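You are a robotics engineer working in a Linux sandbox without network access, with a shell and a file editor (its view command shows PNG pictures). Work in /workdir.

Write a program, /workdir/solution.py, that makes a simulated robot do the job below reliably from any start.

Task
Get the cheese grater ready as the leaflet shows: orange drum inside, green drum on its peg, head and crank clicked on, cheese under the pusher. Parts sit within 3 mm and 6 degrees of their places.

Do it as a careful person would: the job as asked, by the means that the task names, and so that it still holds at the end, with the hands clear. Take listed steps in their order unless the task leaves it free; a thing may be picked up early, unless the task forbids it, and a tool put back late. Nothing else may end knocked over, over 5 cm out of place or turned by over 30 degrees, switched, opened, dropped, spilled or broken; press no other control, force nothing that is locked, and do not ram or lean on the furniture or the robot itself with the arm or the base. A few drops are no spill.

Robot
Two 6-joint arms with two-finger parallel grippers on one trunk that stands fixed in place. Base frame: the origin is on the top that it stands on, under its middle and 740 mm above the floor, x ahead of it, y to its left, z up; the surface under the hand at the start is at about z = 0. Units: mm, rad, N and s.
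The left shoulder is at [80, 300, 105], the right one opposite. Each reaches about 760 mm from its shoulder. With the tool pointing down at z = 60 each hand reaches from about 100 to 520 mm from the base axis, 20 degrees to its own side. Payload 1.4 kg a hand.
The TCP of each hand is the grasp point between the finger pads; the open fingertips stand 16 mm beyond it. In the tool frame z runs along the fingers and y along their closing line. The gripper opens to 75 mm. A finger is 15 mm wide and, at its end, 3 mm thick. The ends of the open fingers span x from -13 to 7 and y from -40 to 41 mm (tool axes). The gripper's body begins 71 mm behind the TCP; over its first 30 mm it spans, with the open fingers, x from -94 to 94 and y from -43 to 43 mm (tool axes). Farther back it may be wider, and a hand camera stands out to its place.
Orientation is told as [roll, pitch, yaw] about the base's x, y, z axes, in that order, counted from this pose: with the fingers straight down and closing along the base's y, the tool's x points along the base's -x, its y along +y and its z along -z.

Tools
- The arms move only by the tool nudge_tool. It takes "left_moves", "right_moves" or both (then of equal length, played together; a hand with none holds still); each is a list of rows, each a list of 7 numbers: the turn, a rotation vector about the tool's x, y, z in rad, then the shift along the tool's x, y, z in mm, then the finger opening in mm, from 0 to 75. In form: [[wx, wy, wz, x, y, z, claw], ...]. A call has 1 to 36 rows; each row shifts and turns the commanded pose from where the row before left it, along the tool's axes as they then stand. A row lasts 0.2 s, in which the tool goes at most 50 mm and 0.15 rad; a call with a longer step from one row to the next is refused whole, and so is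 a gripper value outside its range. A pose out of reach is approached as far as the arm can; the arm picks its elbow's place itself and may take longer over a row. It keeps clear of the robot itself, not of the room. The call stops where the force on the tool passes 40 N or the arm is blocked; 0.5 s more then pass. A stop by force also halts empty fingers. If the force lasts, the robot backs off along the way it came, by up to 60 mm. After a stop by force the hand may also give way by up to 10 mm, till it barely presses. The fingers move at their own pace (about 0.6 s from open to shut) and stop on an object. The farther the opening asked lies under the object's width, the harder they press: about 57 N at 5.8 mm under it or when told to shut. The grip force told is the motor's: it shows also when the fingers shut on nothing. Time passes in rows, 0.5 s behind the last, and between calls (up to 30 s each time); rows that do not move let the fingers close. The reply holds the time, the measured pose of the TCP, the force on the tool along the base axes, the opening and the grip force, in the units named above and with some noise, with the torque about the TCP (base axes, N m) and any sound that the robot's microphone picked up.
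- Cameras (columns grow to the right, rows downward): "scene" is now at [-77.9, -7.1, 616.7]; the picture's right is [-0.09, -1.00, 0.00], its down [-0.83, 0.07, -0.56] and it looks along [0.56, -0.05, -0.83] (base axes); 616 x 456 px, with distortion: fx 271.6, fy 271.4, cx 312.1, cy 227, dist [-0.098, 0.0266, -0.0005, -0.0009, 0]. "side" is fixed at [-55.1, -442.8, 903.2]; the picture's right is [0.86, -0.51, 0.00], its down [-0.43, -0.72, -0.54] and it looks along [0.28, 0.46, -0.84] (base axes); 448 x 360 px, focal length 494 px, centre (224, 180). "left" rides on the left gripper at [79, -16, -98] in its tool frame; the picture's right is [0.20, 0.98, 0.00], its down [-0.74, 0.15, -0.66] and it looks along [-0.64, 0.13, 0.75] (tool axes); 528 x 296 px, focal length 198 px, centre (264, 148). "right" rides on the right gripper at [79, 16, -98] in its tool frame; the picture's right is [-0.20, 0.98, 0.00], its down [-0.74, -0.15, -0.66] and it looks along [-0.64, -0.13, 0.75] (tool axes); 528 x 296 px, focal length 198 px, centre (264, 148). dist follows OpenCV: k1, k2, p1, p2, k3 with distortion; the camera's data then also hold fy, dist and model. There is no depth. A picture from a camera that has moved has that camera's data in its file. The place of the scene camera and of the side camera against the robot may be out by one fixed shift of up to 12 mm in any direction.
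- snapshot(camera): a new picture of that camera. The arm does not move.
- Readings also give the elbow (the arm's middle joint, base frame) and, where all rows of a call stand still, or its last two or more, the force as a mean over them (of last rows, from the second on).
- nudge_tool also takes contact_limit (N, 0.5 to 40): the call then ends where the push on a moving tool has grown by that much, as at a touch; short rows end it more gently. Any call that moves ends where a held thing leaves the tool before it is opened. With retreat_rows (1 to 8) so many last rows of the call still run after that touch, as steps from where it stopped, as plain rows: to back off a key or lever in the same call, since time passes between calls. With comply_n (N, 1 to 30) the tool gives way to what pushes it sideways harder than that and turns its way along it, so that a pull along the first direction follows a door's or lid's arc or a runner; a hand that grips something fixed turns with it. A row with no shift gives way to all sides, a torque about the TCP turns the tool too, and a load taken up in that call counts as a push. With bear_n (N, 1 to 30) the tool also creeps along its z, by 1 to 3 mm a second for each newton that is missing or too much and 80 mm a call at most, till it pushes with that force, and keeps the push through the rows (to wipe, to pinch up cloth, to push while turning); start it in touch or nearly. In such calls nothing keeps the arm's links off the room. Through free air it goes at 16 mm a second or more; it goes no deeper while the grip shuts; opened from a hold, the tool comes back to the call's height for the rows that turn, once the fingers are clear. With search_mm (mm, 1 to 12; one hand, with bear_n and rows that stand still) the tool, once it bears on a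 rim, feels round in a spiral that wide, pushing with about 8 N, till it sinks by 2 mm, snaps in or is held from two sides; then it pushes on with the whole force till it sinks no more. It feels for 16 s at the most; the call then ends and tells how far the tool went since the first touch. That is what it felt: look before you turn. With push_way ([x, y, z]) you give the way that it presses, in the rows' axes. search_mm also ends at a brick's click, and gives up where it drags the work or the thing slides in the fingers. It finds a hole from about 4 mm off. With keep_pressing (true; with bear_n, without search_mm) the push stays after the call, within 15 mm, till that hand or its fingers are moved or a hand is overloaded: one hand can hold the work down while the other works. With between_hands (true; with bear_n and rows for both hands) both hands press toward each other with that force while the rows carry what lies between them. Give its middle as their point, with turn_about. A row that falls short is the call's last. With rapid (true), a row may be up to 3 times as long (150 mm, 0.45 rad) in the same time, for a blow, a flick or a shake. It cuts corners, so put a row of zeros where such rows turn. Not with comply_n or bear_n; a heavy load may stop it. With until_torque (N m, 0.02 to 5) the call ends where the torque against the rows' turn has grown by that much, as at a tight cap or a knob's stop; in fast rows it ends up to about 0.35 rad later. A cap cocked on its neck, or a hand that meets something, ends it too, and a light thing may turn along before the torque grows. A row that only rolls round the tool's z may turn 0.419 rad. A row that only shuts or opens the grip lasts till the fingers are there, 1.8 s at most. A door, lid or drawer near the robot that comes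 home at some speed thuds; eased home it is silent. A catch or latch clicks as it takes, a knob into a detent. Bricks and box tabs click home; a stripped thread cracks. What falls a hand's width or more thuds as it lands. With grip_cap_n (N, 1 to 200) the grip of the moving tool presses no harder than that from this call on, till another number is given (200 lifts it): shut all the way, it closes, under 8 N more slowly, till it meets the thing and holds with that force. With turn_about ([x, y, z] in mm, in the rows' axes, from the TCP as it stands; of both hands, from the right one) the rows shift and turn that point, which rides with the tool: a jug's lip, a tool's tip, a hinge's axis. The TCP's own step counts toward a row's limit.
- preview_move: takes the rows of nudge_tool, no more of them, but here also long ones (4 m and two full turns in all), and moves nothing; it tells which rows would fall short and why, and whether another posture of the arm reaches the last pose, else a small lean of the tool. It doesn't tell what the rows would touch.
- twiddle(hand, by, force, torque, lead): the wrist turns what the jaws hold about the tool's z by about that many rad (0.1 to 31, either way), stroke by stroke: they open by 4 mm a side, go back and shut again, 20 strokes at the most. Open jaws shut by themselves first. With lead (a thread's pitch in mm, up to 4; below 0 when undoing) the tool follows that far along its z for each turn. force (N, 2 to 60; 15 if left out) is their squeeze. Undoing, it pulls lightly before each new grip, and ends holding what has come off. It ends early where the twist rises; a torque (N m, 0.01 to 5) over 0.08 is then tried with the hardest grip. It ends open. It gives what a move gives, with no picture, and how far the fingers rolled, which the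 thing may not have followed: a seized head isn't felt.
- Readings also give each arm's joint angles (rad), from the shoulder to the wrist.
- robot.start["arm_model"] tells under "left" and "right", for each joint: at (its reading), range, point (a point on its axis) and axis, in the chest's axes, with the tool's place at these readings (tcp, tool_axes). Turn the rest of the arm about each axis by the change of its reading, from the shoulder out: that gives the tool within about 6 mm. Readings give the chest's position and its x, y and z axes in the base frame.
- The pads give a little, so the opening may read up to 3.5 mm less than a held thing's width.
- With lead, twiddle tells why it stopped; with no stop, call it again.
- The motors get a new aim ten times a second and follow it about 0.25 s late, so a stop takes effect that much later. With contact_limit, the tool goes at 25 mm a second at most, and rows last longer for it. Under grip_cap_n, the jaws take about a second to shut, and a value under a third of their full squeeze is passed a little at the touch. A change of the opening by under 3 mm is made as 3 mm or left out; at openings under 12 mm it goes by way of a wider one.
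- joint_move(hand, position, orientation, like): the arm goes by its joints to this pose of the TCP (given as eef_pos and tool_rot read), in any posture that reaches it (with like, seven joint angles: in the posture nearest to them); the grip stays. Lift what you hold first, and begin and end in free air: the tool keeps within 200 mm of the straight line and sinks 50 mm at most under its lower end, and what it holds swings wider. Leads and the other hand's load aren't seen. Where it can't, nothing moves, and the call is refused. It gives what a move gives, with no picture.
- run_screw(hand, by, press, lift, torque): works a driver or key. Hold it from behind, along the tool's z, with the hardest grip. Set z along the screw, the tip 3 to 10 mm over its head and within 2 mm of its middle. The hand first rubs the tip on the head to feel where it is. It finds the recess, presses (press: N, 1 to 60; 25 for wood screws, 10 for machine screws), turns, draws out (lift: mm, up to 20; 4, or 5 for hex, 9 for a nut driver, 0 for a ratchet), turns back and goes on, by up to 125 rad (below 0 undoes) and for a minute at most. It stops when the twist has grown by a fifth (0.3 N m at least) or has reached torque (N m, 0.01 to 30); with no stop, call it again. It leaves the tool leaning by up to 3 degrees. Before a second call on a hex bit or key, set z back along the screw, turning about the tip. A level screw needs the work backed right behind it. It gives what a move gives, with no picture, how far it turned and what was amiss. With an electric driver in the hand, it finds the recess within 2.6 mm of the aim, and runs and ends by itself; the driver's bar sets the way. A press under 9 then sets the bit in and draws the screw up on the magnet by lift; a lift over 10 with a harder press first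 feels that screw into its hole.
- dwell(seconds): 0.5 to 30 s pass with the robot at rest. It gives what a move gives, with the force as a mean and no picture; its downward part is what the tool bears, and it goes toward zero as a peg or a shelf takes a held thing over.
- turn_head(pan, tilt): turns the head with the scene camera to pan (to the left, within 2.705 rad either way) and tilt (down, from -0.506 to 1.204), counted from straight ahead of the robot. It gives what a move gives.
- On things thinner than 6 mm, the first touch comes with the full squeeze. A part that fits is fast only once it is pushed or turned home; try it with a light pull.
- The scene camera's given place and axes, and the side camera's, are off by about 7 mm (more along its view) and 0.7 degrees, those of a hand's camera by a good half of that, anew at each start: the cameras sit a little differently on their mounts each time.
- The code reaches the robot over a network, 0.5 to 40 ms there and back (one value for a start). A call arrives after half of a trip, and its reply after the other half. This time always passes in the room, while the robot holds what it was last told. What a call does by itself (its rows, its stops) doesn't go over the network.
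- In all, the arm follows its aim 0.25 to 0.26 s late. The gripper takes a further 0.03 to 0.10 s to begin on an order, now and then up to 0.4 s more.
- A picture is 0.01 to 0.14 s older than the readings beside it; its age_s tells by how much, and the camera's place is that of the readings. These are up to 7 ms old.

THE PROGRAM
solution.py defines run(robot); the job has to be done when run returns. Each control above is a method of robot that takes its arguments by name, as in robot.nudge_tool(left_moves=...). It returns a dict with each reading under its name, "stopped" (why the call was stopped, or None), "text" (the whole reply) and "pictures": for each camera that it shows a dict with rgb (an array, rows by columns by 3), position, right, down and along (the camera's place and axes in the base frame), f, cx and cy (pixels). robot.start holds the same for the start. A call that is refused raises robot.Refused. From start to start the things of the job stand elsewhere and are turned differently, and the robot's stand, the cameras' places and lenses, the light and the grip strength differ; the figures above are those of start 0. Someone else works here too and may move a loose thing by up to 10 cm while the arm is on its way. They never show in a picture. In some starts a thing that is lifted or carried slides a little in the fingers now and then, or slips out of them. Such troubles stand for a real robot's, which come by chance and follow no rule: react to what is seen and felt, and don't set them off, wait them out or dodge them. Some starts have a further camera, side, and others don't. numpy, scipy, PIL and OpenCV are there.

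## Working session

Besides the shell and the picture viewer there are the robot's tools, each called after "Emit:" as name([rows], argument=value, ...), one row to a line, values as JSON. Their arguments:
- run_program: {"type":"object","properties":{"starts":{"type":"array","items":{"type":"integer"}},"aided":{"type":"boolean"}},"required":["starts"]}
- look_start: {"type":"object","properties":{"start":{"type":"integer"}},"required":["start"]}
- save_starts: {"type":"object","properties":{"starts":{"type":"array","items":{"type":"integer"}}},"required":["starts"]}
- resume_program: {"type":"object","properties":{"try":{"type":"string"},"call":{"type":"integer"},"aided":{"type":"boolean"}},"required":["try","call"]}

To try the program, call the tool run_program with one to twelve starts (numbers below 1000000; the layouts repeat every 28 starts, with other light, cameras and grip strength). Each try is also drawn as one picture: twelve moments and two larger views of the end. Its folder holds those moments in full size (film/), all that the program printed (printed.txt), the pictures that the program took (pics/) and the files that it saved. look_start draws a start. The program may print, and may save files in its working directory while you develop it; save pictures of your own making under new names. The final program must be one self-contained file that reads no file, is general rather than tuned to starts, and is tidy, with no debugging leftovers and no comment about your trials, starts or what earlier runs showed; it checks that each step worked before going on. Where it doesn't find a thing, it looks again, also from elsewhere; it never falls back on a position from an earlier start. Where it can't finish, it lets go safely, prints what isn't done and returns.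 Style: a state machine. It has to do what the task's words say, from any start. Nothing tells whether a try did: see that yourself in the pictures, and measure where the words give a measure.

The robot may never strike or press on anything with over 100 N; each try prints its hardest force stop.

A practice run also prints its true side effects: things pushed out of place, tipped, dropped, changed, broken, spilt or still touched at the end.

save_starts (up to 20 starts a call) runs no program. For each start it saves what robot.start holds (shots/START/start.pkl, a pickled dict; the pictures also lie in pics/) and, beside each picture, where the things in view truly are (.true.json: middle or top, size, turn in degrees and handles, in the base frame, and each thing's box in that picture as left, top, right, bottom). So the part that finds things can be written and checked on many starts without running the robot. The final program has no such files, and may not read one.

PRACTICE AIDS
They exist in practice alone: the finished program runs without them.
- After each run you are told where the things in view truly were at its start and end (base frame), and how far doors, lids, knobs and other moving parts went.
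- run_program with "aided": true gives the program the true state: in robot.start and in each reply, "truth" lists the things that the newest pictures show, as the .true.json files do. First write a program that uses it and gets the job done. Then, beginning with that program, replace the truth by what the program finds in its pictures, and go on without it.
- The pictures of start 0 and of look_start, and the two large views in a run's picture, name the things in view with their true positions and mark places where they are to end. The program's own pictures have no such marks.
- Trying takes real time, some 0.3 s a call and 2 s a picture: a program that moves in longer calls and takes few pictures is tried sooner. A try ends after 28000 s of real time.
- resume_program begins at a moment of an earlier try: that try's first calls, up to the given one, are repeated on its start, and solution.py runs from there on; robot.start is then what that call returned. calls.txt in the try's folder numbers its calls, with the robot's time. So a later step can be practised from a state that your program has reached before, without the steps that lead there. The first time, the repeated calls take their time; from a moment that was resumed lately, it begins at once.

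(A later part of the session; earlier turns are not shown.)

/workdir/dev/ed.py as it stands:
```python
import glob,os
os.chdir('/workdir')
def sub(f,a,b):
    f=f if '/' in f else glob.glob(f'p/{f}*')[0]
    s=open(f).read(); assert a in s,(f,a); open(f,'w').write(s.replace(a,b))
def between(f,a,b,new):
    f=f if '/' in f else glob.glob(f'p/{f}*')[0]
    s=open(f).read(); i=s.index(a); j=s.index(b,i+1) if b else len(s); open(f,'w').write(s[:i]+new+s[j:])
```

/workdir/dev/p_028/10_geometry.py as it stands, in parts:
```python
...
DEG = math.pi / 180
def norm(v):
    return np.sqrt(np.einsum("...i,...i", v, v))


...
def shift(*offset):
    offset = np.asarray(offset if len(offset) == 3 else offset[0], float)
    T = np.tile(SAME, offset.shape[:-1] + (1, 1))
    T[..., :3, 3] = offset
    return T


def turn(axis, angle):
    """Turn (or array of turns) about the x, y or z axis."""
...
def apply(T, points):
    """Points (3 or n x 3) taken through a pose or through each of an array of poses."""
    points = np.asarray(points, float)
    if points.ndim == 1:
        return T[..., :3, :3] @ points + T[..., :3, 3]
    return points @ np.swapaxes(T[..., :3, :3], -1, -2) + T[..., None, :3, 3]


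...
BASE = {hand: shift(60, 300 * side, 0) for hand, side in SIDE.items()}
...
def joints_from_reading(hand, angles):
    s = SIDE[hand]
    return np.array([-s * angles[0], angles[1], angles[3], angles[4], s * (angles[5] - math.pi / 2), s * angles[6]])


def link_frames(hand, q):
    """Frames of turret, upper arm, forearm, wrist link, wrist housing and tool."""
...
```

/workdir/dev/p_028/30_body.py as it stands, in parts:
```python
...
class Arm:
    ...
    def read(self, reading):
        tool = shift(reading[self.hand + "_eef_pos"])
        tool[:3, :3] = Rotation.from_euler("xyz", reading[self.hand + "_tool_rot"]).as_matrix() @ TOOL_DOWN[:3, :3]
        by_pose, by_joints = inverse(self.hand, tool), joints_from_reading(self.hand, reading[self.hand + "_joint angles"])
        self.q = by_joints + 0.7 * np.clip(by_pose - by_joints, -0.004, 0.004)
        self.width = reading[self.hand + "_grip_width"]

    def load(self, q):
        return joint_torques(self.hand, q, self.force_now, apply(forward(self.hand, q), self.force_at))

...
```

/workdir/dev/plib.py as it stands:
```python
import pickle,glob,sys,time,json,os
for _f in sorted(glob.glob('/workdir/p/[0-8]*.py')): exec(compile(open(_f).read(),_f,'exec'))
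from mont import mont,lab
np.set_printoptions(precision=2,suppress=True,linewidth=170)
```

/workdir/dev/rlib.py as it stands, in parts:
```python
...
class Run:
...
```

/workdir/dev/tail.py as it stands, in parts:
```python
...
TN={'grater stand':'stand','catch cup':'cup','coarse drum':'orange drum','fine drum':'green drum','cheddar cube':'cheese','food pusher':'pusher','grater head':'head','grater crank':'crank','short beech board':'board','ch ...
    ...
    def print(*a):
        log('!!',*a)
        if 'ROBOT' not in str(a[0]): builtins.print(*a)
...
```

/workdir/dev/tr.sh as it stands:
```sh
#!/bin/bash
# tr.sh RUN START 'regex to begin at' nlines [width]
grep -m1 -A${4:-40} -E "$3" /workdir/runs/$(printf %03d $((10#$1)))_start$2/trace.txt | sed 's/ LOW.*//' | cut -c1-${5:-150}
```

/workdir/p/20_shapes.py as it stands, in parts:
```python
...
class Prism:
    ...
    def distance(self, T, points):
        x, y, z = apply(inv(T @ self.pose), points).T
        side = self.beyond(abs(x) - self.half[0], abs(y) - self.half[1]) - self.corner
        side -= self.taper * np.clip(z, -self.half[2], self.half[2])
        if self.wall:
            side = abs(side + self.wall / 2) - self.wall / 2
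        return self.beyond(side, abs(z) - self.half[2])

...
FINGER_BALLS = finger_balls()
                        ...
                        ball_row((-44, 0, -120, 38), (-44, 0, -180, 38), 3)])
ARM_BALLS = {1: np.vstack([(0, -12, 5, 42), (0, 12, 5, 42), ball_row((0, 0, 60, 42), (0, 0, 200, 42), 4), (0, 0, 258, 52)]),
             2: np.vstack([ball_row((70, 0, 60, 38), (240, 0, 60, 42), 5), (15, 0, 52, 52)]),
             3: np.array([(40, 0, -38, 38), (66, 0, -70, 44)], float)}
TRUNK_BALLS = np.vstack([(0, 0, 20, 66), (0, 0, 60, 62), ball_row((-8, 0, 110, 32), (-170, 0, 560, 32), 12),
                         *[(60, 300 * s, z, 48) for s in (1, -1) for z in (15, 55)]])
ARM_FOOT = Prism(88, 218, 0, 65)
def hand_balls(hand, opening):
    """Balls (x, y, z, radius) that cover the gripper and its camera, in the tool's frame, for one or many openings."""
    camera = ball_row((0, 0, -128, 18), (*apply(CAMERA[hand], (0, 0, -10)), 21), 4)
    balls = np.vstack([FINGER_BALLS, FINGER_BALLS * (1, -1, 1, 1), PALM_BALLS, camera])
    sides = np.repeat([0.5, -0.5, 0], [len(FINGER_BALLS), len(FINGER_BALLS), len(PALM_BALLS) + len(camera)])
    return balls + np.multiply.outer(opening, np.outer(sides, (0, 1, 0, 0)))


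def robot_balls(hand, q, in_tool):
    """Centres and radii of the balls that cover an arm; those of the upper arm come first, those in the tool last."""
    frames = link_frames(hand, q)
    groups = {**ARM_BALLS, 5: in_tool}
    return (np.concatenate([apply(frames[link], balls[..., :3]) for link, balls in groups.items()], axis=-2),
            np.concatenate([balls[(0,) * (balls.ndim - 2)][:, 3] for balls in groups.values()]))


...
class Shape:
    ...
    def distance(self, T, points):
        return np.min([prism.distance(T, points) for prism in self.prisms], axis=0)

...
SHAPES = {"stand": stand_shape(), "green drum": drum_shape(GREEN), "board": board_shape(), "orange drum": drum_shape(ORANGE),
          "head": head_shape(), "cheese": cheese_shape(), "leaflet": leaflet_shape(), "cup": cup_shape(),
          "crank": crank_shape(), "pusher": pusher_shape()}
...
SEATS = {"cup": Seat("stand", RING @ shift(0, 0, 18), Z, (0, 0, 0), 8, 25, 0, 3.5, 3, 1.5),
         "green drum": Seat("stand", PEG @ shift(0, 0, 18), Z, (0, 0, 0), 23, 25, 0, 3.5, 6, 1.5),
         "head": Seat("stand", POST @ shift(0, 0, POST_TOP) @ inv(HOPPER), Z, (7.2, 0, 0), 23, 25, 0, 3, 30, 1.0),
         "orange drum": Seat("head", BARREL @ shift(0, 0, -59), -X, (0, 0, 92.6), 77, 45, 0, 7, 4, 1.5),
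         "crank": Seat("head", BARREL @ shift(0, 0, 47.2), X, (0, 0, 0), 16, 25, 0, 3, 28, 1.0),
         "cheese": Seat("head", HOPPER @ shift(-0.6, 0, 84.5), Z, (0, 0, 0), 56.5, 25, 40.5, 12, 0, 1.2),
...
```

```bash
cd /workdir; grep -E '\] stand|found stand|^TAKE|^SURVEY' runs/028_start43/trace.txt | sed 's/ LOW.*//' | cut -c1-150 | awk 'NR<32 || NR%6==0' | head -50; grep END runs/028_start43/trace.txt | cut -c1-140
```

```text
SURVEY [1] t=2 cpu=0
  found stand  err(-6.4 2.7 0.4) dyaw 0.1 tilt 2.4/3
TAKE [33] t=77 cpu=38 green drum right seated=False cost 0.1 w54 at(-2.1 0.0 81.6) z(0.3 0.2 -0.9)->(0.3 -0.2 -0.9) (434.5 -71.3 11.3)->(365.0 -495.0 
TAKE [56] t=136 cpu=42 stand right seated=False cost 0.6 w51 at(40.1 -35.3 78.0) z(0.0 -0.0 -1.0)->(0.0 0.0 -1.0) (192.3 4.8 9.7)->(310.0 0.0 12.0)
  [58] stand 0.91/293 err(-7.0 2.9 0.7) dyaw 0.1 tilt 2.5/3
  [60] stand 0.86/331 err(-6.9 2.3 0.7) dyaw 0.0 tilt 2.5/3
  [62] stand 0.86/331 err(-7.0 2.2 0.8) dyaw 0.0 tilt 2.5/3
  [64] stand 0.84/327 err(-7.1 2.1 0.9) dyaw 0.1 tilt 2.5/3
  [67] stand 0.86/331 err(-7.8 2.8 1.5) dyaw -0.5 tilt 4.0/4
  [69] stand 0.86/331 err(-7.2 1.6 1.4) dyaw 0.1 tilt 1.4/1
  [71] stand 0.82/332 err(-7.5 2.4 1.0) dyaw -0.1 tilt 2.1/2
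  [73] stand 0.83/332 err(-7.4 1.4 0.3) dyaw -0.3 tilt 0.4/1
  [80] stand 0.84/403 err(-7.5 1.7 0.0) dyaw 0.4 tilt 0.3/0
TAKE [80] t=170 cpu=46 cup left seated=True cost 0.1 w4 at(42.1 -1.6 50.7) z(0.3 0.1 -1.0)->(0.3 -0.1 -1.0) (367.7 187.8 12.9)->(288.3 57.6 30.2)
  [96] stand 0.89/405 err(-7.0 2.0 0.8) dyaw -0.0 tilt 0.2/0
  [99] stand 0.87/387 err(-7.0 1.9 0.8) dyaw -0.0 tilt 0.2/0
  [102] stand 0.86/381 err(-7.0 1.9 0.7) dyaw -0.0 tilt 0.2/0
  [105] stand 0.86/381 err(-7.0 1.8 0.8) dyaw -0.1 tilt 0.2/0
TAKE [112] t=211 cpu=52 green drum right seated=True cost 0.1 w54 at(-2.1 0.0 60.6) z(0.3 -0.2 -0.9)->(0.2 0.3 -0.9) (364.6 -494.9 0.7)->(356.7 -43.3 
  [129] stand 0.70/347 err(-7.1 1.9 0.7) dyaw 0.2 tilt 0.2/0
  [132] stand 0.78/351 err(-7.2 2.0 0.7) dyaw 0.4 tilt 0.2/0
  [135] stand 0.75/312 err(-7.2 2.0 0.6) dyaw 0.5 tilt 0.2/0
  [138] stand 0.78/315 err(-7.3 2.0 0.5) dyaw 0.6 tilt 0.2/0
  [141] stand 0.78/330 err(-7.3 2.0 0.5) dyaw 0.7 tilt 0.2/0
  [144] stand 0.75/327 err(-7.4 2.0 0.5) dyaw 0.7 tilt 0.2/0
  [147] stand 0.76/337 err(-7.5 2.1 0.4) dyaw 0.8 tilt 0.2/0
  [150] stand 0.75/342 err(-7.5 2.2 0.4) dyaw 0.8 tilt 0.1/0
  [153] stand 0.76/354 err(-7.5 2.2 0.4) dyaw 0.8 tilt 0.1/0
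TAKE [160] t=266 cpu=60 head right seated=False cost 4.9 w51 at(7.2 1.7 121.0) z(-0.2 0.8 -0.5)->(0.7 0.4 -0.5) (205.5 222.0 12.8)->(515.0 -465.0 0.0)
TAKE [184] t=306 cpu=64 head right seated=True cost 1.1 w45 at(8.5 0.0 121.5) z(0.3 -0.6 -0.8)->(0.1 0.6 -0.8) (518.0 -465.2 1.6)->(271.2 -21.7 97.9)
  [200] stand 0.78/194 err(-7.6 2.4 0.5) dyaw 0.7 tilt 0.1/0
  [218] stand 0.82/174 err(-7.7 2.5 0.7) dyaw 0.7 tilt 0.0/0
  [239] stand 0.76/196 err(-7.7 2.5 0.8) dyaw 0.8 tilt 0.0/0
  [259] stand 0.80/195 err(-7.8 2.5 0.9) dyaw 0.8 tilt 0.1/0
  [281] stand 0.80/174 err(-7.9 2.5 0.9) dyaw 0.8 tilt 0.1/0
  [305] stand 0.76/154 err(-8.3 2.6 1.1) dyaw 0.8 tilt 0.0/0
  [337] stand 0.76/258 err(-7.8 1.8 0.9) dyaw 0.4 tilt 0.7/0
TAKE [362] t=601 cpu=93 orange drum left seated=False cost 8.9 w54 at(-4.6 0.0 79.9) z(0.7 0.2 -0.6)->(0.0 -0.7 -0.8) (317.4 303.2 12.8)->(290.0 164.5
  [605] stand 0.87/1035 err(-7.8 3.4 1.0) dyaw -0.4 tilt 0.4/0
  END cup  aside(1.1 -0.0 -0.0) out 0.4 ang 0.7 TRUE(1.6 0.4 0.0) err(-8.5 3.2 2.1) dyaw 0.0 tilt 0.4/0
  END green drum  aside(0.0 0.0 -0.0) out 0.9 ang 0.1 TRUE(0.4 0.5 0.5) err(-8.8 2.2 0.8) dyaw 0.0 tilt 0.6/0
  END head  aside(-0.2 0.1 0.0) out -0.8 ang 1.7 TRUE(0.4 -0.2 0.1) err(-7.9 2.5 0.3) dyaw 0.9 tilt 1.3/1
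  END orange drum  aside(-0.1 0.0 -0.2) out -0.2 ang 0.5 TRUE(0.3 0.5 -0.7) err(-8.6 2.1 0.5) dyaw 0.0 tilt 90.2/91
  END crank  aside(-0.0 0.0 -0.2) out 0.8 ang 0.1 TRUE(0.6 -0.3 -2.1) err(-8.3 2.5 1.3) dyaw 24.6 tilt 90.7/91
  END cheese  aside(0.6 0.4 -0.0) out 1.7 ang 0.3 TRUE(1.4 -1.5 0.0) err(-8.2 3.8 1.9) dyaw 10.7 tilt 1.3/91
  END pusher  aside(-0.4 -1.2 -0.0) out 1.5 ang 2.1 TRUE(2.5 -3.0 -0.2) err(-8.3 3.2 1.8) dyaw 0.4 tilt 2.9/3
```

```bash
cd /workdir/dev; RAW=1.5 python3 rlib.py 28 43 242:head:90 242:head:40:7,0,0
```

```text
(no output)
```

View /workdir/dev/v.png

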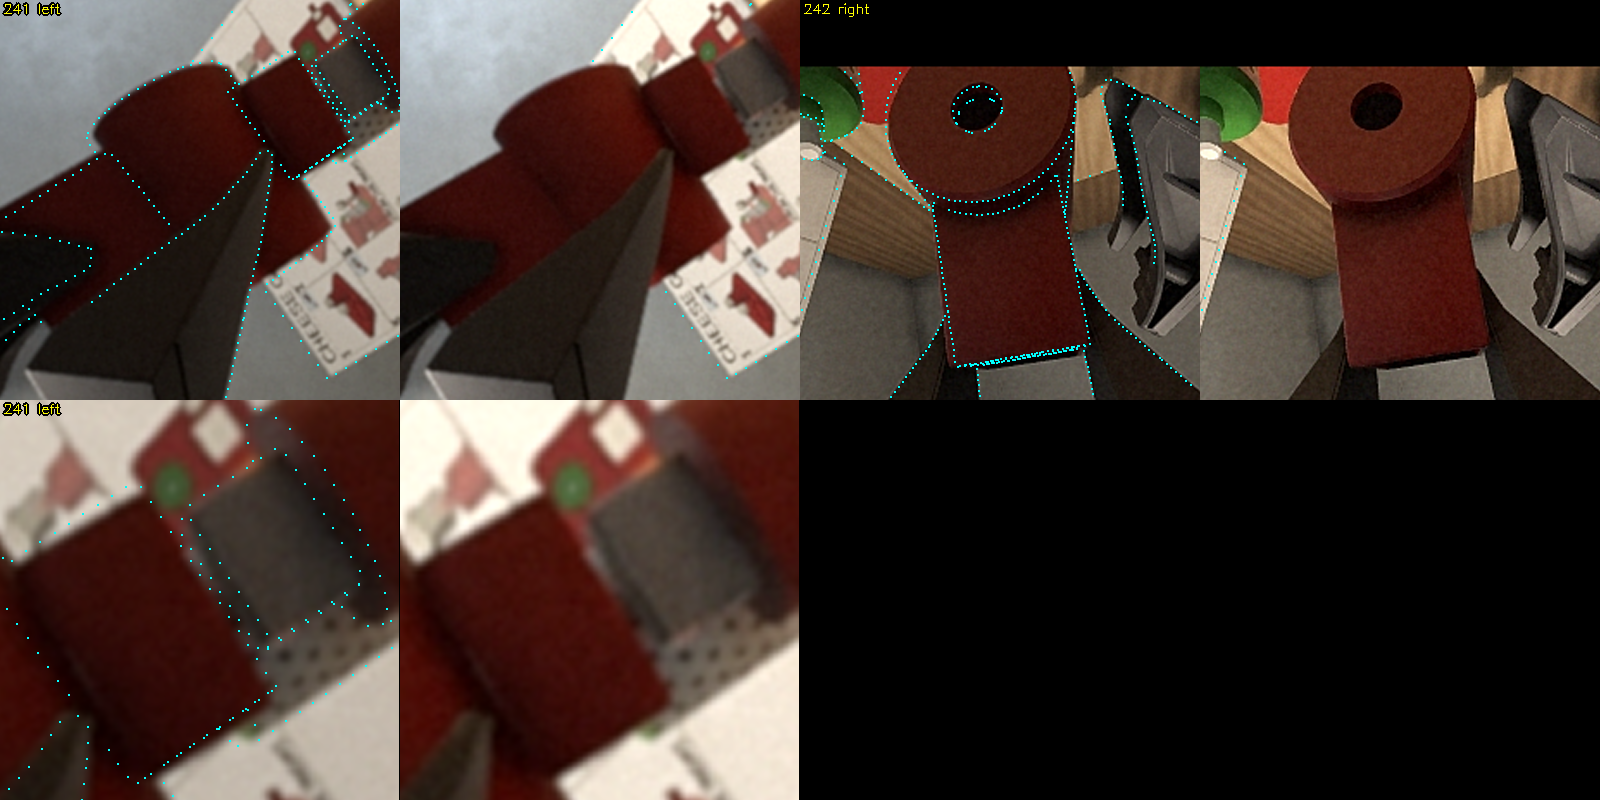

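```bash
cd /workdir; for d in runs/02[5678]_start*; do echo -n "${d##*runs/}: "; grep -E "END (pusher|cheese|head)" $d/trace.txt | sed -E 's/  END (...)[a-z ]* aside(\([^)]*\)).*ang ([0-9.]+) TRUE(\([^)]*\)).*tilt (.*)/\1 \4 \5/' | tr '\n' ' '; echo; done | cut -c1-130
```

```text
025_start1: hea (0.4 -0.2 0.1) 0.5/0   END cheese  err(0.3 1.2 1.0) dyaw 1.0 tilt 25.1/25   END pusher  err(-0.6 3.8 -1.3) dyaw -0
025_start10: hea (-0.2 0.1 0.1) 0.5/0 che (0.4 -0.5 0.0) 0.2/1 pus (1.5 0.0 0.0) 1.2/1 
025_start11: hea (0.2 -0.6 0.1) 1.1/0 che (0.5 1.4 0.0) 1.1/90 pus (-2.4 0.0 0.0) 1.9/2 
025_start12: hea (1.8 0.1 0.1) 0.7/1 che (-1.5 -3.6 0.0) 0.5/1 pus (0.6 -1.0 0.0) 1.3/1 
025_start13: hea (1.8 0.1 0.1) 0.4/1 che (-0.5 -1.6 0.0) 4.0/2 pus (-0.4 -1.0 0.0) 1.7/2 
025_start14: hea (1.6 -1.4 0.1) 1.5/1 che (2.7 0.4 0.0) 1.7/2 pus (1.9 -0.0 0.0) 4.2/2 
025_start15: hea (1.8 -0.9 0.1) 2.6/1 che (-0.5 -0.6 0.0) 2.8/1 pus (0.6 1.0 0.0) 2.4/1 
025_start16: hea (0.4 0.8 0.1) 0.3/0 che (-0.5 -0.6 0.0) 0.7/94 pus (-1.4 1.0 0.0) 2.1/4 
025_start18: hea (0.8 -0.9 0.1) 0.6/1 che (1.6 -2.6 0.0) 0.9/90 pus (1.7 -1.0 0.0) 3.5/2 
025_start4: hea (0.8 0.1 0.1) 0.2/0 che (-0.6 -1.5 0.0) 2.0/3 pus (1.5 0.0 0.0) 3.3/3 
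025_start6: hea (0.0 -0.6 0.1) 1.8/1 che (-1.3 -1.4 0.0) 1.7/88 pus (-2.2 -0.8 0.0) 1.8/2 
025_start7: hea (0.2 -0.6 0.1) 0.3/0 che (1.6 1.4 0.0) 1.0/90 pus (1.7 1.0 0.0) 3.6/2 
026_start1: hea (0.4 -2.2 0.1) 1.8/1 che (-2.7 -1.5 0.0) 2.1/89 pus (-1.6 -1.9 -0.2) 0.8/1 
026_start12:   END head  err(-0.8 5.7 0.1) dyaw 0.7 tilt 79.3/79   END cheese  err(-0.8 4.2 1.4) dyaw 0.7 tilt 0.1/0   END pusher 
026_start16: hea (0.8 -0.9 0.1) 1.2/1 che (-0.6 1.5 0.0) 1.2/90 pus (1.5 0.0 -0.2) 0.8/1 
026_start19: hea (-0.2 -0.9 0.1) 0.3/1 che (1.4 -0.5 0.0) 0.4/91 pus (1.5 -3.0 -0.2) 1.4/4 
026_start21: hea (-1.2 -1.9 1.1) 2.1/2 che (-0.6 -1.5 0.0) 1.8/3 pus (-2.5 -3.0 -0.2) 2.2/3 
026_start22: hea (0.9 -0.4 0.1) 1.8/1 che (2.3 0.5 0.0) 1.7/3 pus (3.4 -1.9 -0.2) 3.1/3 
026_start23: hea (-0.5 -0.6 0.1) 1.3/1 che (-1.8 -0.4 0.0) 1.3/2 pus (-0.7 -0.8 -0.2) 0.8/2 
026_start24: hea (-0.6 -1.2 0.1) 1.4/1 che (0.1 -2.5 0.0) 1.3/3 pus (1.3 -1.9 -0.2) 3.0/3 
026_start25: hea (0.2 -1.6 0.1) 1.7/2 che (0.5 -2.6 0.0) 1.8/2 pus (0.6 -2.0 -0.2) 2.8/2 
026_start26: hea (-0.1 -1.4 0.1) 0.9/1 che (-1.0 -3.5 0.0) 0.8/91 pus (0.1 -1.9 -0.2) 0.9/1 
026_start27: hea (0.8 -1.9 0.1) 2.2/2 che (-1.5 -2.6 1.0) 2.4/91 pus (0.6 -2.0 0.8) 1.5/1 
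026_start3: hea (-0.1 -1.4 0.1) 1.2/1 che (0.1 0.5 0.0) 1.0/92 pus (-1.7 -0.9 -0.2) 1.5/2 
027_start12: hea (0.4 -0.2 0.1) 0.4/0 che (0.5 0.4 0.0) 2.7/3   END pusher  err(-2.9 6.6 -1.9) dyaw -73.5 tilt 86.0/85 
027_start22: hea (1.2 -2.6 0.1) 1.4/2 che (2.6 -0.6 1.0) 1.7/3 pus (1.7 -1.0 0.8) 2.2/3 
027_start28: hea (-0.1 -0.4 0.1) 1.0/1 che (1.3 1.5 0.0) 4.7/4 pus (2.4 -0.9 -0.2) 3.8/4 
027_start30: hea (-0.8 0.0 0.1) 0.8/1   END cheese  err(1.3 0.7 1.8) dyaw 0.1 tilt 0.9/0   END pusher  err(0.0 2.3 1.5) dyaw 0.3 t
027_start32: hea (-0.6 -0.2 0.1) 0.6/0 che (-0.6 0.5 0.0) 1.0/2 pus (-0.5 -1.0 -0.2) 1.5/2 
027_start33: hea (-0.2 0.1 0.1) 0.4/0 che (-1.5 0.4 0.0) 0.3/1 pus (-1.4 0.0 -0.2) 1.2/1 
027_start35: hea (-0.2 0.1 0.1) 0.5/0 che (-1.4 -0.6 0.0) 1.0/2 pus (-1.3 -0.0 -0.2) 0.9/2 
027_start36: hea (-0.2 -0.9 0.1) 0.6/0 che (0.6 1.4 0.0) 0.7/3 pus (0.7 -0.0 -0.2) 2.7/3 
027_start38: hea (0.8 0.1 0.1) 0.6/0 che (-0.6 0.5 0.0) 0.4/2 pus (-1.5 -1.0 -0.2) 1.9/2 
027_start41: hea (1.8 -0.9 0.1) 0.4/0 che (0.5 1.4 0.0) 0.2/3 pus (1.6 1.0 -0.2) 0.9/3 
027_start51: hea (0.5 -0.6 0.1) 0.7/1 che (0.3 -0.4 0.0) 0.6/2 pus (1.4 -0.8 -0.2) 1.5/2 
027_start55: hea (2.2 -0.6 0.1) 1.0/1 che (1.5 0.4 0.0) 0.9/90 pus (1.6 -1.0 -0.2) 1.3/2 
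028_start29: hea (-0.2 0.1 0.1) 0.2/0 che (0.5 0.4 0.0) 0.4/90 pus (1.6 -1.0 -0.2) 2.5/3 
028_start30: hea (-0.2 0.1 0.1) 0.5/0 che (1.5 0.4 0.0) 0.8/2 pus (1.6 -1.0 -0.2) 1.8/2 
028_start31: hea (-0.2 0.1 0.1) 0.5/0 che (0.5 -1.6 0.0) 0.3/90 pus (1.6 -1.0 -0.2) 1.1/2 
028_start34: hea (-0.2 -0.9 0.1) 0.7/1 che (-1.6 -0.5 0.0) 0.6/90 pus (-0.5 0.0 -0.2) 2.7/1 
028_start37: hea (0.2 -0.6 0.1) 0.4/0 che (0.5 0.4 0.0) 1.4/90 pus (1.6 0.0 -0.2) 1.2/3 
028_start39: hea (-0.2 -0.9 0.1) 0.8/1 che (-0.6 1.5 0.0) 0.9/91 pus (-1.5 0.0 -0.2) 0.9/2 
028_start40: hea (0.4 -0.2 0.1) 0.6/1 che (2.5 -1.6 0.0) 0.4/1 pus (2.6 0.0 -0.2) 1.2/1 
028_start42: hea (-0.2 -0.9 0.1) 0.7/0 che (-0.6 2.5 0.0) 1.0/1 pus (0.5 0.0 -0.2) 1.1/1 
028_start43: hea (0.4 -0.2 0.1) 1.3/1 che (1.4 -1.5 0.0) 1.3/91 pus (2.5 -3.0 -0.2) 2.9/3 
028_start45: hea (0.3 -1.1 0.1) 1.4/2 che (0.0 -2.4 0.0) 1.2/3 pus (1.0 -2.8 -0.2) 1.7/3 
028_start47: hea (-0.2 0.1 0.1) 0.1/0 che (0.5 0.4 0.0) 0.2/90 pus (-1.4 0.0 -0.2) 2.8/4 
028_start48: hea (-0.2 0.1 0.1) 0.4/0 che (1.6 -1.6 0.0) 0.3/90 pus (1.7 -0.0 -0.2) 0.2/1 
```

```bash
cd /workdir/dev; cat > t.py <<'E'
from rlib import *
import re
for a in sys.argv[1:]:
    run,s=a.split('_')
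    R=Run(run,s); last=None
    L=open(R.dir+'/trace.txt').read()
    i0=int(re.findall(r'\[(\d+)\] ROBOT None \[.heard: snap',L)[0])
    st={int(m[1]):m[0][:3]+':'+m[2][:3] for m in re.findall(r'\n([A-Z_]+) \[(\d+)\] t=\d+ cpu=\d+ ?(\w*)',L) if int(m[1])>i0}
    print('\n',run,s,'snap',re.findall(r'\[(\d+)\] ROBOT None \[.heard: snap',L))
    for i,(n,kw,r) in enumerate(R.log):
        if i<i0: continue
        t={TN[t['name']]:t for t in r.get('truth') or [] if t['name'] in TN}
        if 'stand' in t and 'head' in t:
            H=shift(t['stand']['centre'])@turn('z',t['stand']['yaw']*DEG)@shift(-SHAPES['stand'].mesh.centre)
            d=t['head']['centre']-apply(H@SEATS['head'].pose,SHAPES['head'].mesh.centre)
            if last is None or norm(np.subtract(d,last))>1.5: print(f"[{i}] {d.round(1)} t{t['head']['tilt']}/{t['stand']['tilt']}",end=' '); last=d
        if i in st: print(st[i],end=' ')
E
OMP_NUM_THREADS=1 python3 t.py 27_22 28_45 27_55 28_43 26_27 28_29
```

```text
 27 22 snap ['179', '319']
[179] [1.2 0.4 0.1] t0/0 REL: TAK:ora FIT: [230] [ 0.2 -1.6  0.1] t1/0 [234] [-0.8 -3.6  0.1] t3/0 REL: TAK:cra SET: REL: TAK:cra FIT: [287] [ 0.2 -2.6  1.1] t2/0 [303] [ 2.2 -2.6  1.1] t2/0 REL: TAK:che FIT: REL: TAK:pus SET: REL: TAK:pus FIT: REL: FIN: REP: 
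 28 45 snap ['168', '318']
[168] [ 0.3 -0.1  0.1] t0/0 REL: TAK:ora SET: REL: TAK:ora SET: REL: TAK:ora FIT: REL: TAK:cra FIT: REL: TAK:che REC: SUR: TAK:che FIT: REL: TAK:pus FIT: REL: FIN: REP: 
 27 55 snap ['255', '413']
[255] [ 1.2 -0.6  0.1] t0/0 REL: TAK:ora SET: REL: TAK:ora FIT: REL: TAK:cra SET: REL: TAK:cra FIT: REL: TAK:che FIT: REL: TAK:pus FIT: REL: FIN: REP: 
 28 43 snap ['307', '541']
[307] [-0.2 -2.9  1.1] t2/0 REL: TAK:gre FIT: REL: TAK:ora SET: REL: TAK:ora SET: REL: TAK:ora FIT: [434] [ 0.8 -1.9  0.1] t1/0 REL: TAK:cra FIT: [523] [ 1.4 -0.2  0.1] t1/0 REL: TAK:che REC: SUR: TAK:che FIT: REL: TAK:pus FIT: REL: FIN: REP: 
 26 27 snap ['244', '488']
[244] [0.8 1.1 0.1] t0/0 REL: TAK:ora SET: REL: TAK:ora FIT: [321] [-0.2 -1.9  0.1] t2/0 [328] [-1.2 -3.9  0.1] t3/1 [332] [-0.2 -4.9  1.1] t4/1 [336] [-1.2 -7.9 -0.9] t5/2 [340] [-2.2 -9.9 -1.9] t6/3 [344] [-1.2 -7.9 -0.9] t6/3 REL: [345] [-0.2 -5.9  0.1] t5/1 [346] [ 0.8 -1.9  1.1] t2/0 TAK:ora FIT: REL: TAK:cra SET: REL: TAK:cra FIT: REL: TAK:che FIT: REL: TAK:pus FIT: REL: FIN: REP: 
 28 29 snap ['272', '437']
[272] [0.8 0.1 0.1] t0/0 REL: TAK:ora SET: REL: TAK:ora SET: REL: TAK:ora FIT: REL: TAK:cra FIT: REL: TAK:che FIT: REL: TAK:pus FIT: REL: FIN: REP: 
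```

```bash
cd /workdir; bash dev/tr.sh 28 37 'TAKE.*pusher' 70 230 | grep -vE '\] (head|stand|cup|green|orange|crank|cheese)' | head -60; grep -c "meet the robot" runs/02[0-8]*/trace.txt | grep -v ':0'; cat dev/guard.py
```

```text
TAKE [429] t=749 cpu=94 pusher left seated=False cost 15.5 w64 at(-1.6 5.8 32.0) z(-0.3 -0.1 -1.0)->(0.1 0.3 -1.0) (154.5 246.4 19.5)->(332.9 255.0 30.7)
  [432] pusher 0.84/85 err(-5.6 4.5 1.4) dyaw 0.7 tilt 84.9/85
  [434] pusher 0.87/123 err(-5.4 4.2 1.6) dyaw 0.6 tilt 84.7/85
  [436] pusher 0.90/123 err(-5.3 4.1 1.7) dyaw 0.6 tilt 84.7/85
  [437] claw left 0 -> 63.2 force 59.1
!!   [438] ROBOT None ["left hand out of reach, approached as far as the arm can: row 5 (row 5: the arm would meet the robot's body; short by 5.0 mm and 0.0 rad)"]
!! take: the left arm fell short
RECOVER [438] t=764 cpu=94
SET_ASIDE [440] t=767 cpu=94
!!   [441] ROBOT None ["left hand out of reach, approached as far as the arm can: row 2 (row 2: the arm would meet the robot's body; short by 6.0 mm and 0.035 rad)"]
  [442] pusher 0.95/114 err(-5.2 4.2 2.0) dyaw 0.2 tilt 85.9/87
!!   [443] ROBOT None ["left hand out of reach, approached as far as the arm can: row 1 (row 1: the arm would meet the robot's body; short by 6.0 mm and 0.017 rad)"]
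!! set_aside: the left arm fell short
RECOVER [443] t=769 cpu=94
!!   [444] ROBOT None ["left hand out of reach, approached as far as the arm can: row 1 (row 1: the arm would meet the robot's body; short by 3.0 mm and 0.017 rad)"]
!!   [445] ROBOT None ["left hand out of reach, approached as far as the arm can: row 1 (row 1: the arm would meet the robot's body; short by 5.0 mm and 0.017 rad)"]
!!   [446] ROBOT None ["left hand out of reach, approached as far as the arm can: row 1 (row 1: the arm would meet the robot's body; short by 4.0 mm and 0.017 rad)"]
  [447] claw left 68 -> 68.2 force 0.1
  [448] claw left 75 -> 75.0 force 0.0
!!   [449] ROBOT None ["left hand out of reach, approached as far as the arm can: row 1 (row 1: the arm would meet the robot's body; short by 10.0 mm and 0.035 rad)"]
!! recover: the left arm fell short
RECOVER [449] t=774 cpu=94
!!   [450] ROBOT None ["left hand out of reach, approached as far as the arm can: row 1 (row 1: the arm would meet the robot's body; short by 3.0 mm and 0.017 rad)"]
SURVEY [450] t=775 cpu=94
  [481] pusher 0.17/244 err(6.4 15.3 50.5) dyaw 9.2 tilt 86.1/85
CHOOSE [481] t=847 cpu=104
TAKE [481] t=847 cpu=105 pusher left seated=False cost 19.0 w64 at(-0.0 6.0 32.0) z(-0.0 0.1 -1.0)->(-0.0 0.1 -1.0) (153.1 228.0 20.3)->(365.0 222.9 30.7)
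!!   [482] ROBOT None ["left hand out of reach, approached as far as the arm can: row 23 (row 23: the arm would meet the robot's body; short by 6.0 mm and 0.035 rad)"]
  [483] pusher 0.86/92 err(-4.8 5.2 1.7) dyaw 0.6 tilt 85.1/85
!!   [484] ROBOT None ["left hand out of reach, approached as far as the arm can: row 1 (row 1: the arm would meet the robot's body; short by 8.0 mm and 0.035 rad)"]
  [485] pusher 0.86/92 err(-4.8 5.2 1.6) dyaw 0.6 tilt 84.9/85
!!   [486] ROBOT None ["left hand out of reach, approached as far as the arm can: row 1 (row 1: the arm would meet the robot's body; short by 8.0 mm and 0.035 rad)"]
  [487] pusher 0.86/92 err(-4.9 5.2 1.6) dyaw 0.6 tilt 84.8/85
!!   [488] ROBOT None ["left hand out of reach, approached as far as the arm can: row 1 (row 1: the arm would meet the robot's body; short by 8.0 mm and 0.035 rad)"]
  [489] pusher 0.87/92 err(-4.9 5.1 1.6) dyaw 0.6 tilt 84.7/85
!!   [490] ROBOT None ["left hand out of reach, approached as far as the arm can: row 1 (row 1: the arm would meet the robot's body; short by 7.0 mm and 0.035 rad)"]
!!   [491] ROBOT None ["left hand out of reach, approached as far as the arm can: row 1 (row 1: the arm would meet the robot's body; short by 4.0 mm and 0.0 rad)"]
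!! take: the left arm fell short
RECOVER [491] t=863 cpu=105
!!   [493] ROBOT None ["left hand out of reach, approached as far as the arm can: row 1 (row 1: the arm would meet the robot's body; short by 3.0 mm and 0.017 rad)"]
  [494] claw left 68 -> 67.9 force 0.0
  [495] claw left 75 -> 75.0 force 0.0
SURVEY [496] t=869 cpu=105
  [527] pusher 0.81/219 err(-4.9 5.2 1.8) dyaw 0.5 tilt 85.3/85
CHOOSE [527] t=939 cpu=111
TAKE [527] t=939 cpu=112 pusher left seated=False cost 20.7 w64 at(-3.0 5.2 32.0) z(-0.5 -0.1 -0.8)->(0.3 0.4 -0.9) (152.7 228.0 20.2)->(337.2 271.0 30.7)
  [529] pusher 0.90/97 err(-5.3 4.6 2.4) dyaw 0.3 tilt 85.4/85
  [531] pusher 0.90/94 err(-5.4 4.6 2.4) dyaw 0.3 tilt 85.5/85
  [533] pusher 0.92/131 err(-5.5 4.2 2.4) dyaw 0.2 tilt 85.3/85
  [534] claw left 0 -> 62.9 force 58.7
  [536] pusher 0.95/117 err(-5.5 3.5 1.4) dyaw 0.2 tilt 85.7/85
SET_ASIDE [536] t=955 cpu=112
  [539] pusher 0.88/121 err(-5.3 7.6 1.4) dyaw -0.3 tilt 86.3/86
  [541] pusher 0.92/120 err(-4.8 7.6 1.1) dyaw 0.4 tilt 85.9/85
RELEASE [542] t=968 cpu=113
  [544] claw left 68 -> 67.9 force 0.0
  [545] claw left 75 -> 75.0 force 0.1
runs/020_start5/trace.txt:17
runs/020_start7/trace.txt:4
runs/022_start20/trace.txt:7
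runs/023_start9/trace.txt:1
runs/028_start37/trace.txt:15
from plib import *
out=pickle.load(open('../runs/021_start5/guard.pkl','rb'))
def info(q,hand='right',op=OPEN,top=60):
    c,r=robot_balls(hand,q,hand_balls(hand,op)); c,r=c[10:],r[10:]
    return round(float((Prism(72,200,0,top).distance(BASE[hand],c)-r).min()))
for top in (45,60,70):
    print(top,'fail',sorted(info(q,top=top) for q,t in out if 'body' in t),'ok',sorted(info(q,top=top) for q,t in out if 'every' in t)[:14])
    for st in (5,7):
        log,snaps=pickle.load(open(f'../runs/020_start{st}/log.pkl','rb'))
        print('  ',st,[info(joints_from_reading('right',r['right_joint angles']),'right',r['right_grip_width'],top) for n,kw,r in log if any('reach' in k and 'body' in r[k] for k in r)][:24])
```

```bash
cd /workdir/dev; cat > t.py <<'E'
from rlib import *
def info(hand,q,op):
    it=hand_balls(hand,op); c,r=robot_balls(hand,q,it)
    upper,tool=len(ARM_BALLS[1]),sum(map(len,ARM_BALLS.values()))
    nm=['up']*upper+['fore']*6+['wrist']*2+['fin']*(2*len(FINGER_BALLS))+['rail']*9+['motor']*3+['cam']*4
    G=norm(c[tool-2:,None]-c[:upper+3])-r[tool-2:,None]-r[:upper+3]; i,j=np.unravel_index(G.argmin(),G.shape)
    H=norm(c[upper-1:,None]-TRUNK_BALLS[:,:3])-r[upper-1:,None]-TRUNK_BALLS[:,3]; k,l=np.unravel_index(H.argmin(),H.shape)
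    a=c[tool:].copy(); a[:,1]=abs(a[:,1]); F=ARM_FOOT.distance(BASE['left'],a)-r[tool:]
    wrist=link_frames(hand,q*(0,1,1,1,1,1))[4][0,3]-60
    return f'own {G.min():.0f} {nm[tool-2+i]}-{j} trunk {H.min():.0f} {nm[upper-1+k]}-{l} foot {F.min():.0f} {nm[tool+F.argmin()]} wrist {wrist:.0f} q {q.round(2)} op {op:.0f}',G.min(),H.min(),F.min()
np.set_printoptions(precision=2)
for run,s in ((20,5),(20,7),(22,20),(23,9),(28,37)):
    log,snaps=pickle.load(open(f'../runs/{run:03d}_start{s}/log.pkl','rb')); last=np.zeros(6)
    for i,(n,kw,r) in enumerate(log):
        for k in r:
            if 'reach' in k and 'body' in r[k]:
                h=k.split()[0]; q=joints_from_reading(h,r[h+'_joint angles'])
                if norm(q-last)>.08: print(run,s,i,h,info(h,q,r[h+'_grip_width'])[0]); last=q
out=pickle.load(open('../runs/021_start5/guard.pkl','rb'))
print(len(out),sum('body' in t for q,t in out),sum('every' in t for q,t in out))
for q,t in out:
    if 'body' in t and info('right',q,75)[3]>-5: print('F',info('right',q,75)[0])
ok=sorted((info('right',q,75) for q,t in out if 'every' in t),key=lambda a:a[1])
for a in ok[:8]: print('ok',a[0])
for a in sorted(ok,key=lambda a:a[2])[:8]: print('ok',a[0])
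E
OMP_NUM_THREADS=1 python3 t.py
```

```text
20 5 640 right own 27 fin-0 trunk 45 fin-17 foot 2 fin wrist 143 q [ 1.23 -0.41  2.58  1.09 -0.4   1.3 ] op 48
20 5 649 right own 27 rail-0 trunk 44 rail-17 foot -1 rail wrist 144 q [ 1.17 -0.35  2.62  1.03 -0.53  1.35] op 0
20 5 689 right own 25 fin-0 trunk 47 fin-17 foot 2 fin wrist 149 q [ 1.36 -0.33  2.55  1.17 -0.57  1.11] op 48
20 5 698 right own 20 rail-0 trunk 36 rail-17 foot -7 rail wrist 142 q [ 1.29 -0.27  2.62  1.1  -0.64  1.19] op 0
20 5 700 right own 29 rail-0 trunk 36 fin-17 foot -8 rail wrist 147 q [ 1.25 -0.19  2.66  1.   -0.74  1.21] op 48
20 5 734 right own 27 fin-0 trunk 47 fin-17 foot 2 fin wrist 150 q [ 1.34 -0.32  2.54  1.16 -0.58  1.14] op 48
20 5 743 right own 24 rail-0 trunk 39 rail-17 foot -8 rail wrist 147 q [ 1.27 -0.24  2.61  1.09 -0.65  1.22] op 0
20 5 745 right own 29 rail-0 trunk 34 fin-17 foot -7 rail wrist 149 q [ 1.23 -0.16  2.64  1.02 -0.73  1.24] op 48
20 7 437 right own 40 motor-9 trunk 58 fin-17 foot -4 fin wrist 232 q [-1.82  0.1   2.2   1.38  0.29 -0.38] op 48
20 7 441 right own 40 fin-1 trunk 54 fin-17 foot -9 fin wrist 213 q [-1.73  0.1   2.34  1.23  0.37 -0.46] op 48
22 20 124 left own 33 fin-1 trunk 22 wrist-5 foot 2 fin wrist 161 q [-1.83 -0.42  2.34  1.25 -0.02 -1.37] op 75
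23 9 545 left own 9 fin-1 trunk 15 fin-15 foot 17 fin wrist 170 q [ 0.03 -0.24  2.42  1.26 -0.09  0.51] op 63
28 37 438 left own 11 fin-1 trunk 17 fin-15 foot 20 fin wrist 175 q [ 0.01 -0.22  2.4   1.27 -0.08  0.55] op 63
28 37 441 left own 16 fin-0 trunk 26 fin-15 foot 29 fin wrist 178 q [ 0.01 -0.25  2.33  1.34 -0.09  0.56] op 63
28 37 482 left own 12 fin-1 trunk 31 fin-15 foot 33 fin wrist 150 q [-0.27 -0.46  2.33  1.34  0.03  0.71] op 75
500 4 492
F own 66 wrist-9 trunk 2 cam-1 foot 72 fin wrist 194 q [ 1.61 -0.4   2.5   0.54 -0.54 -1.25] op 75
ok own -8 wrist-9 trunk 163 fore-17 foot 245 cam wrist 190 q [-0.27 -0.46  2.58 -1.45  1.37 -0.31] op 75
ok own -8 wrist-9 trunk 161 fore-17 foot 172 motor wrist 310 q [-0.89  0.35  2.5  -1.44  1.14 -1.82] op 75
ok own -7 wrist-9 trunk 62 fore-17 foot 97 cam wrist 141 q [ 1.14 -0.61  3.   -1.43 -1.38  0.36] op 75
ok own -5 wrist-9 trunk 95 fore-17 foot 121 motor wrist 233 q [-0.62  0.07  2.81 -1.38  0.64 -1.39] op 75
ok own 1 cam-0 trunk 30 cam-17 foot 24 cam wrist 180 q [ 0.1  -0.21  2.65  0.54 -0.98  0.32] op 75
ok own 3 cam-2 trunk 54 fin-17 foot 29 fin wrist 170 q [ 0.68 -0.37  2.29  1.28 -0.05  0.37] op 75
ok own 4 wrist-9 trunk 58 fore-17 foot 63 motor wrist 186 q [-1.41 -0.13  2.99 -1.23 -0.52 -1.46] op 75
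ok own 4 cam-1 trunk 32 cam-17 foot 21 cam wrist 156 q [ 0.05 -0.54  2.73  0.41  1.02 -0.13] op 75
ok own 17 cam-0 trunk 2 wrist-3 foot 11 cam wrist 206 q [ 1.62 -0.14  2.56  0.5  -1.08  0.16] op 75
ok own 60 wrist-9 trunk 5 fore-5 foot 205 fin wrist 60 q [-1.18 -1.27  2.56  0.18  0.4  -1.52] op 75
ok own 18 cam-1 trunk 6 cam-17 foot 7 cam wrist 173 q [-0.37 -0.2   2.73  0.42  1.19  0.4 ] op 75
ok own 6 fin-0 trunk 6 fin-17 foot 4 fin wrist 190 q [ 0.44 -0.07  2.36  1.34 -0.02 -0.42] op 75
ok own 49 wrist-9 trunk 7 fin-1 foot 87 motor wrist 149 q [ 1.24 -0.73  2.91 -0.25  0.76  1.53] op 75
ok own 21 wrist-9 trunk 7 fin-1 foot 90 cam wrist 294 q [ 1.    0.26  2.55 -0.9   1.37 -1.2 ] op 75
ok own 50 motor-9 trunk 8 fin-5 foot 153 cam wrist 221 q [ 1.69 -0.29  1.89  1.13 -0.25  0.2 ] op 75
ok own 54 wrist-9 trunk 13 up-4 foot 28 cam wrist 96 q [-1.15 -1.22  2.89 -0.07 -0.22  0.21] op 75
```

```bash
cd /workdir/dev; python3 - <<'E'
from ed import *
sub('20','(0, -12, 5, 42), (0, 12, 5, 42)','(0, -12, 5, 52), (0, 12, 5, 52)')
E
cat fake.py | head -70; cp fake.out fake.old 2>/dev/null; time OMP_NUM_THREADS=1 timeout 570 python3 fake.py > fake.out; cut -c1-170 fake.out
```

```text
"""offline test of planning: perfect robot, no vision"""
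import plib
from vlib import *
from multiprocessing import Pool
import io,contextlib,traceback
LY=pickle.load(open('/workdir/dev/lying.pkl','rb'))
def truth(s):
    tr={}
    for f in glob.glob(f'/workdir/shots/{s}/**/*.true.json',recursive=True):
        d=json.load(open(f)); d=d['things'] if isinstance(d,dict) else d
        for t in d:
            if t['name'] in TN: tr[TN[t['name']]]=t
    return tr
def world_of(s,fixed):
    tr=truth(s); w=World(fixed); rng=np.random.default_rng(s)
    for n,t in tr.items():
        T=tpose(n,t)
        if t['tilt']>45 and n!='cheese':
            sh=SHAPES[n]; k=1 if n!='head' else {8:2,19:1,26:1,20:3}[s]
            T=shift(*t['centre'][:2],0)@turn('z',t['yaw']*DEG if n!='orange drum' else rng.uniform(0,7))@sh.rests[k]
        if (s,n) in LY:
            T=np.eye(4); T[:3,:3]=LY[s,n]; T=shift(*t['centre'][:2],0)@SHAPES[n].laid(T)
            if t['centre'][2]-apply(T,SHAPES[n].mesh.centre)[2]>6: T[2,3]+=12
        w.put(n,T,spread(0,0))
    if 'leaflet' not in tr: w.put('leaflet',shift(600,tr['board']['centre'][1],0)@turn('z',-90*DEG),spread(0,0))
    w.walls=np.array(tr['board']['centre'][:2])+[400,600.]
    for h in HANDS: w.errors[w.slots[h,'zero']]=rng.normal(size=6)*ARM_ERRORS['zero']
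    w.accepted=w.errors.copy(); return w
class R:
    def __init__(s,k): s.start=pickle.load(open(f'/workdir/shots/{k}/start.pkl','rb'))
def one(s):
    N=[0,0]
    def send(self,rows,**o):
        self.heard=''; N[0]+=1; N[1]+=max(map(len,rows.values()))
        for h in rows:
            a=self.arms[h]; a.q=a.goal; a.width=a.claw or (j.brace if j.brace and j.brace.hand==h else j.move).grip.width
            if norm(a.force_now)>13.5: self.heard='snap'
    plib.MOST_TROUBLES=0; plib.MOST_MOVES=20
    Body.send=send; Observer.look=lambda *a:None; Body.pictures=lambda *a:[]
    def fe(fixed,p): w=world_of(s,fixed); w.follow(j.worker.postures()); return w
    plib.find_everything=fe
    out=io.StringIO(); t0=time.time(); j=Job(R(s)); tk=j.take
    def take():
        m=j.move; print(f"{m.name[:3]}{'' if m.seated else '~'}{m.hand[0].upper()}{m.cost:.0f}",end=' '); return tk()
    j.take=take
    with contextlib.redirect_stdout(out):
        try: j.run()
        except Exception: print(traceback.format_exc()[-900:])
    pickle.dump({**vars(j.world),'postures':{h:tuple(p) for h,p in j.world.postures.items()}},open(f'/tmp/fw{s}.pkl','wb'))
    return f'{s} {time.time()-t0:.0f}s {N} '+out.getvalue()
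if __name__=='__main__':
    for t in Pool(2).imap(one,[int(a) for a in sys.argv[1:]] or range(28)): print(t,end='',flush=True)
0 23s [192, 1793] sta~R4 cupR0 greR0 heaL1 oraL4 cra~R9 craR7 cheL1 pus~L4 pusL0 The grater is ready.
1 37s [219, 2108] gre~R0 che~R2 sta~R3 cupL0 greR0 heaR2 ora~L9 ora~R6 oraL1 craR4 cheR0 pusL1 The grater is ready.
2 37s [239, 2341] hea~R1 cup~L0 sta~R2 cupL0 greR0 heaR1 ora~R7 oraL2 craR3 cheR0 pus~R10 pus~R4 pusR0 The grater is ready.
3 30s [217, 2179] hea~R0 cup~L0 sta~R0 cupL0 greR0 heaR1 ora~R8 oraL4 craR3 cheR1 pusR1 The grater is ready.
4 38s [212, 2102] hea~R0 cup~L0 sta~R2 cupL0 greR0 heaR1 ora~R10 oraL6 craR4 cheR0 pusL0 The grater is ready.
5 35s [215, 2142] hea~R0 sta~R1 cupL0 greR0 heaR1 ora~R9 ora~L5 oraL1 cra~R9 craR7 cheR0 pusL1 The grater is ready.
6 21s [195, 2022] hea~R1 cup~L0 sta~R2 cupL0 greR0 heaR1 oraL5 craR3 cheR1 pusL0 The grater is ready.
7 28s [232, 2277] cup~R0 pus~L1 sta~R3 cupR0 greR0 hea~R5 heaL2 ora~R9 oraL3 cra~R9 craR7 cheR3 pusL0 The grater is ready.
8 40s [228, 2238] cup~R0 pus~R0 sta~R1 cupR0 greR0 hea~L9 heaR2 ora~L9 ora~L6 oraL2 craR5 cheR1 pusR0 The grater is ready.
9 20s [184, 1827] sta~R4 cupL0 greR0 heaL1 oraL2 craR4 cheR1 pus~L22 pusL2 The grater is ready.
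10 35s [216, 2070] sta~R2 cupL0 greR0 hea~L5 heaL1 ora~L9 ora~L6 oraL2 cra~R9 craR7 cheR0 pusL1 The grater is ready.
11 32s [222, 2159] hea~R0 cup~L0 sta~R3 cupL0 greR0 heaR1 ora~L10 ora~L5 oraL1 craR4 cheR1 pusL0 The grater is ready.
12 32s [228, 2073] hea~L0 cup~L0 sta~R2 cupL0 greR0 heaL1 ora~L8 ora~L5 oraL1 craR5 cheR0 pus~L5 pusL1 The grater is ready.
13 32s [206, 2029] hea~R1 cup~R0 sta~R1 cupR0 greR0 heaR1 ora~L9 oraL4 craR4 cheR0 pusL1 The grater is ready.
14 23s [194, 1896] hea~R0 sta~R2 cupL0 greR0 heaR1 oraL1 cra~R8 craR6 cheR1 pusL1 The grater is ready.
15 30s [209, 2033] gre~R0 sta~R1 cupL0 greR0 hea~R5 heaR1 ora~L7 oraL3 craR2 cheR0 pusL1 The grater is ready.
16 21s [185, 1893] cup~R0 sta~R3 cupR0 greR0 heaL2 oraL4 craR5 cheR0 pusL2 The grater is ready.
17 27s [206, 2059] cupL0 greR0 heaR1 ora~R10 ora~R6 oraL1 cra~R9 craR7 cheR1 pus~L6 pusL2 The grater is ready.
18 28s [207, 2055] cup~R0 sta~R1 cupR0 greR0 hea~L5 heaL2 ora~L9 oraL2 craR4 cheR0 pusL0 The grater is ready.
19 36s [216, 2139] cup~R0 sta~R1 cupR0 greR0 hea~L14 heaL5 ora~L9 oraL2 cra~R9 craR7 cheR1 pusL0 The grater is ready.
20 23s [182, 1817] sta~R1 cupL0 greR0 heaL6 ora~L6 oraL3 craR3 cheR1 pusL0 The grater is ready.
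21 22s [198, 1955] sta~R2 cupL0 greR0 hea~L5 heaL1 ora~L7 oraL2 craR4 cheR0 pusL1 The grater is ready.
22 22s [193, 1844] sta~L2 cupL0 greR0 heaL1 ora~L5 oraL1 craR8 cheR0 pus~L4 pusL0 The grater is ready.
23 30s [221, 2150] hea~R1 cup~R0 sta~R3 cupR0 greR0 heaR1 ora~R6 oraL2 cra~R8 craR6 cheR0 pusL3 The grater is ready.
24 37s [220, 2245] hea~R0 cup~R0 sta~R2 cupR0 greR0 heaR1 ora~R5 oraL2 cra~R9 craR7 cheR0 pusL1 The grater is ready.
25 22s [207, 1966] sta~R2 cupL0 greR0 hea~L5 heaL1 oraL1 cra~R8 craR7 cheR0 pus~L4 pusR0 The grater is ready.
26 34s [222, 2158] cup~L0 sta~R1 cupL0 greR0 hea~L14 heaL4 ora~R8 oraL4 craR3 cheR0 pus~L4 pusL1 The grater is ready.
27 37s [249, 2397] ora~R1 cup~L0 sta~R3 cupL0 greR0 hea~L4 heaR1 ora~R7 oraL2 cra~R9 craR7 cheR1 pus~L8 pusL1 The grater is ready.
real	7m3.001s
user	13m33.633s
sys	0m9.856s
```

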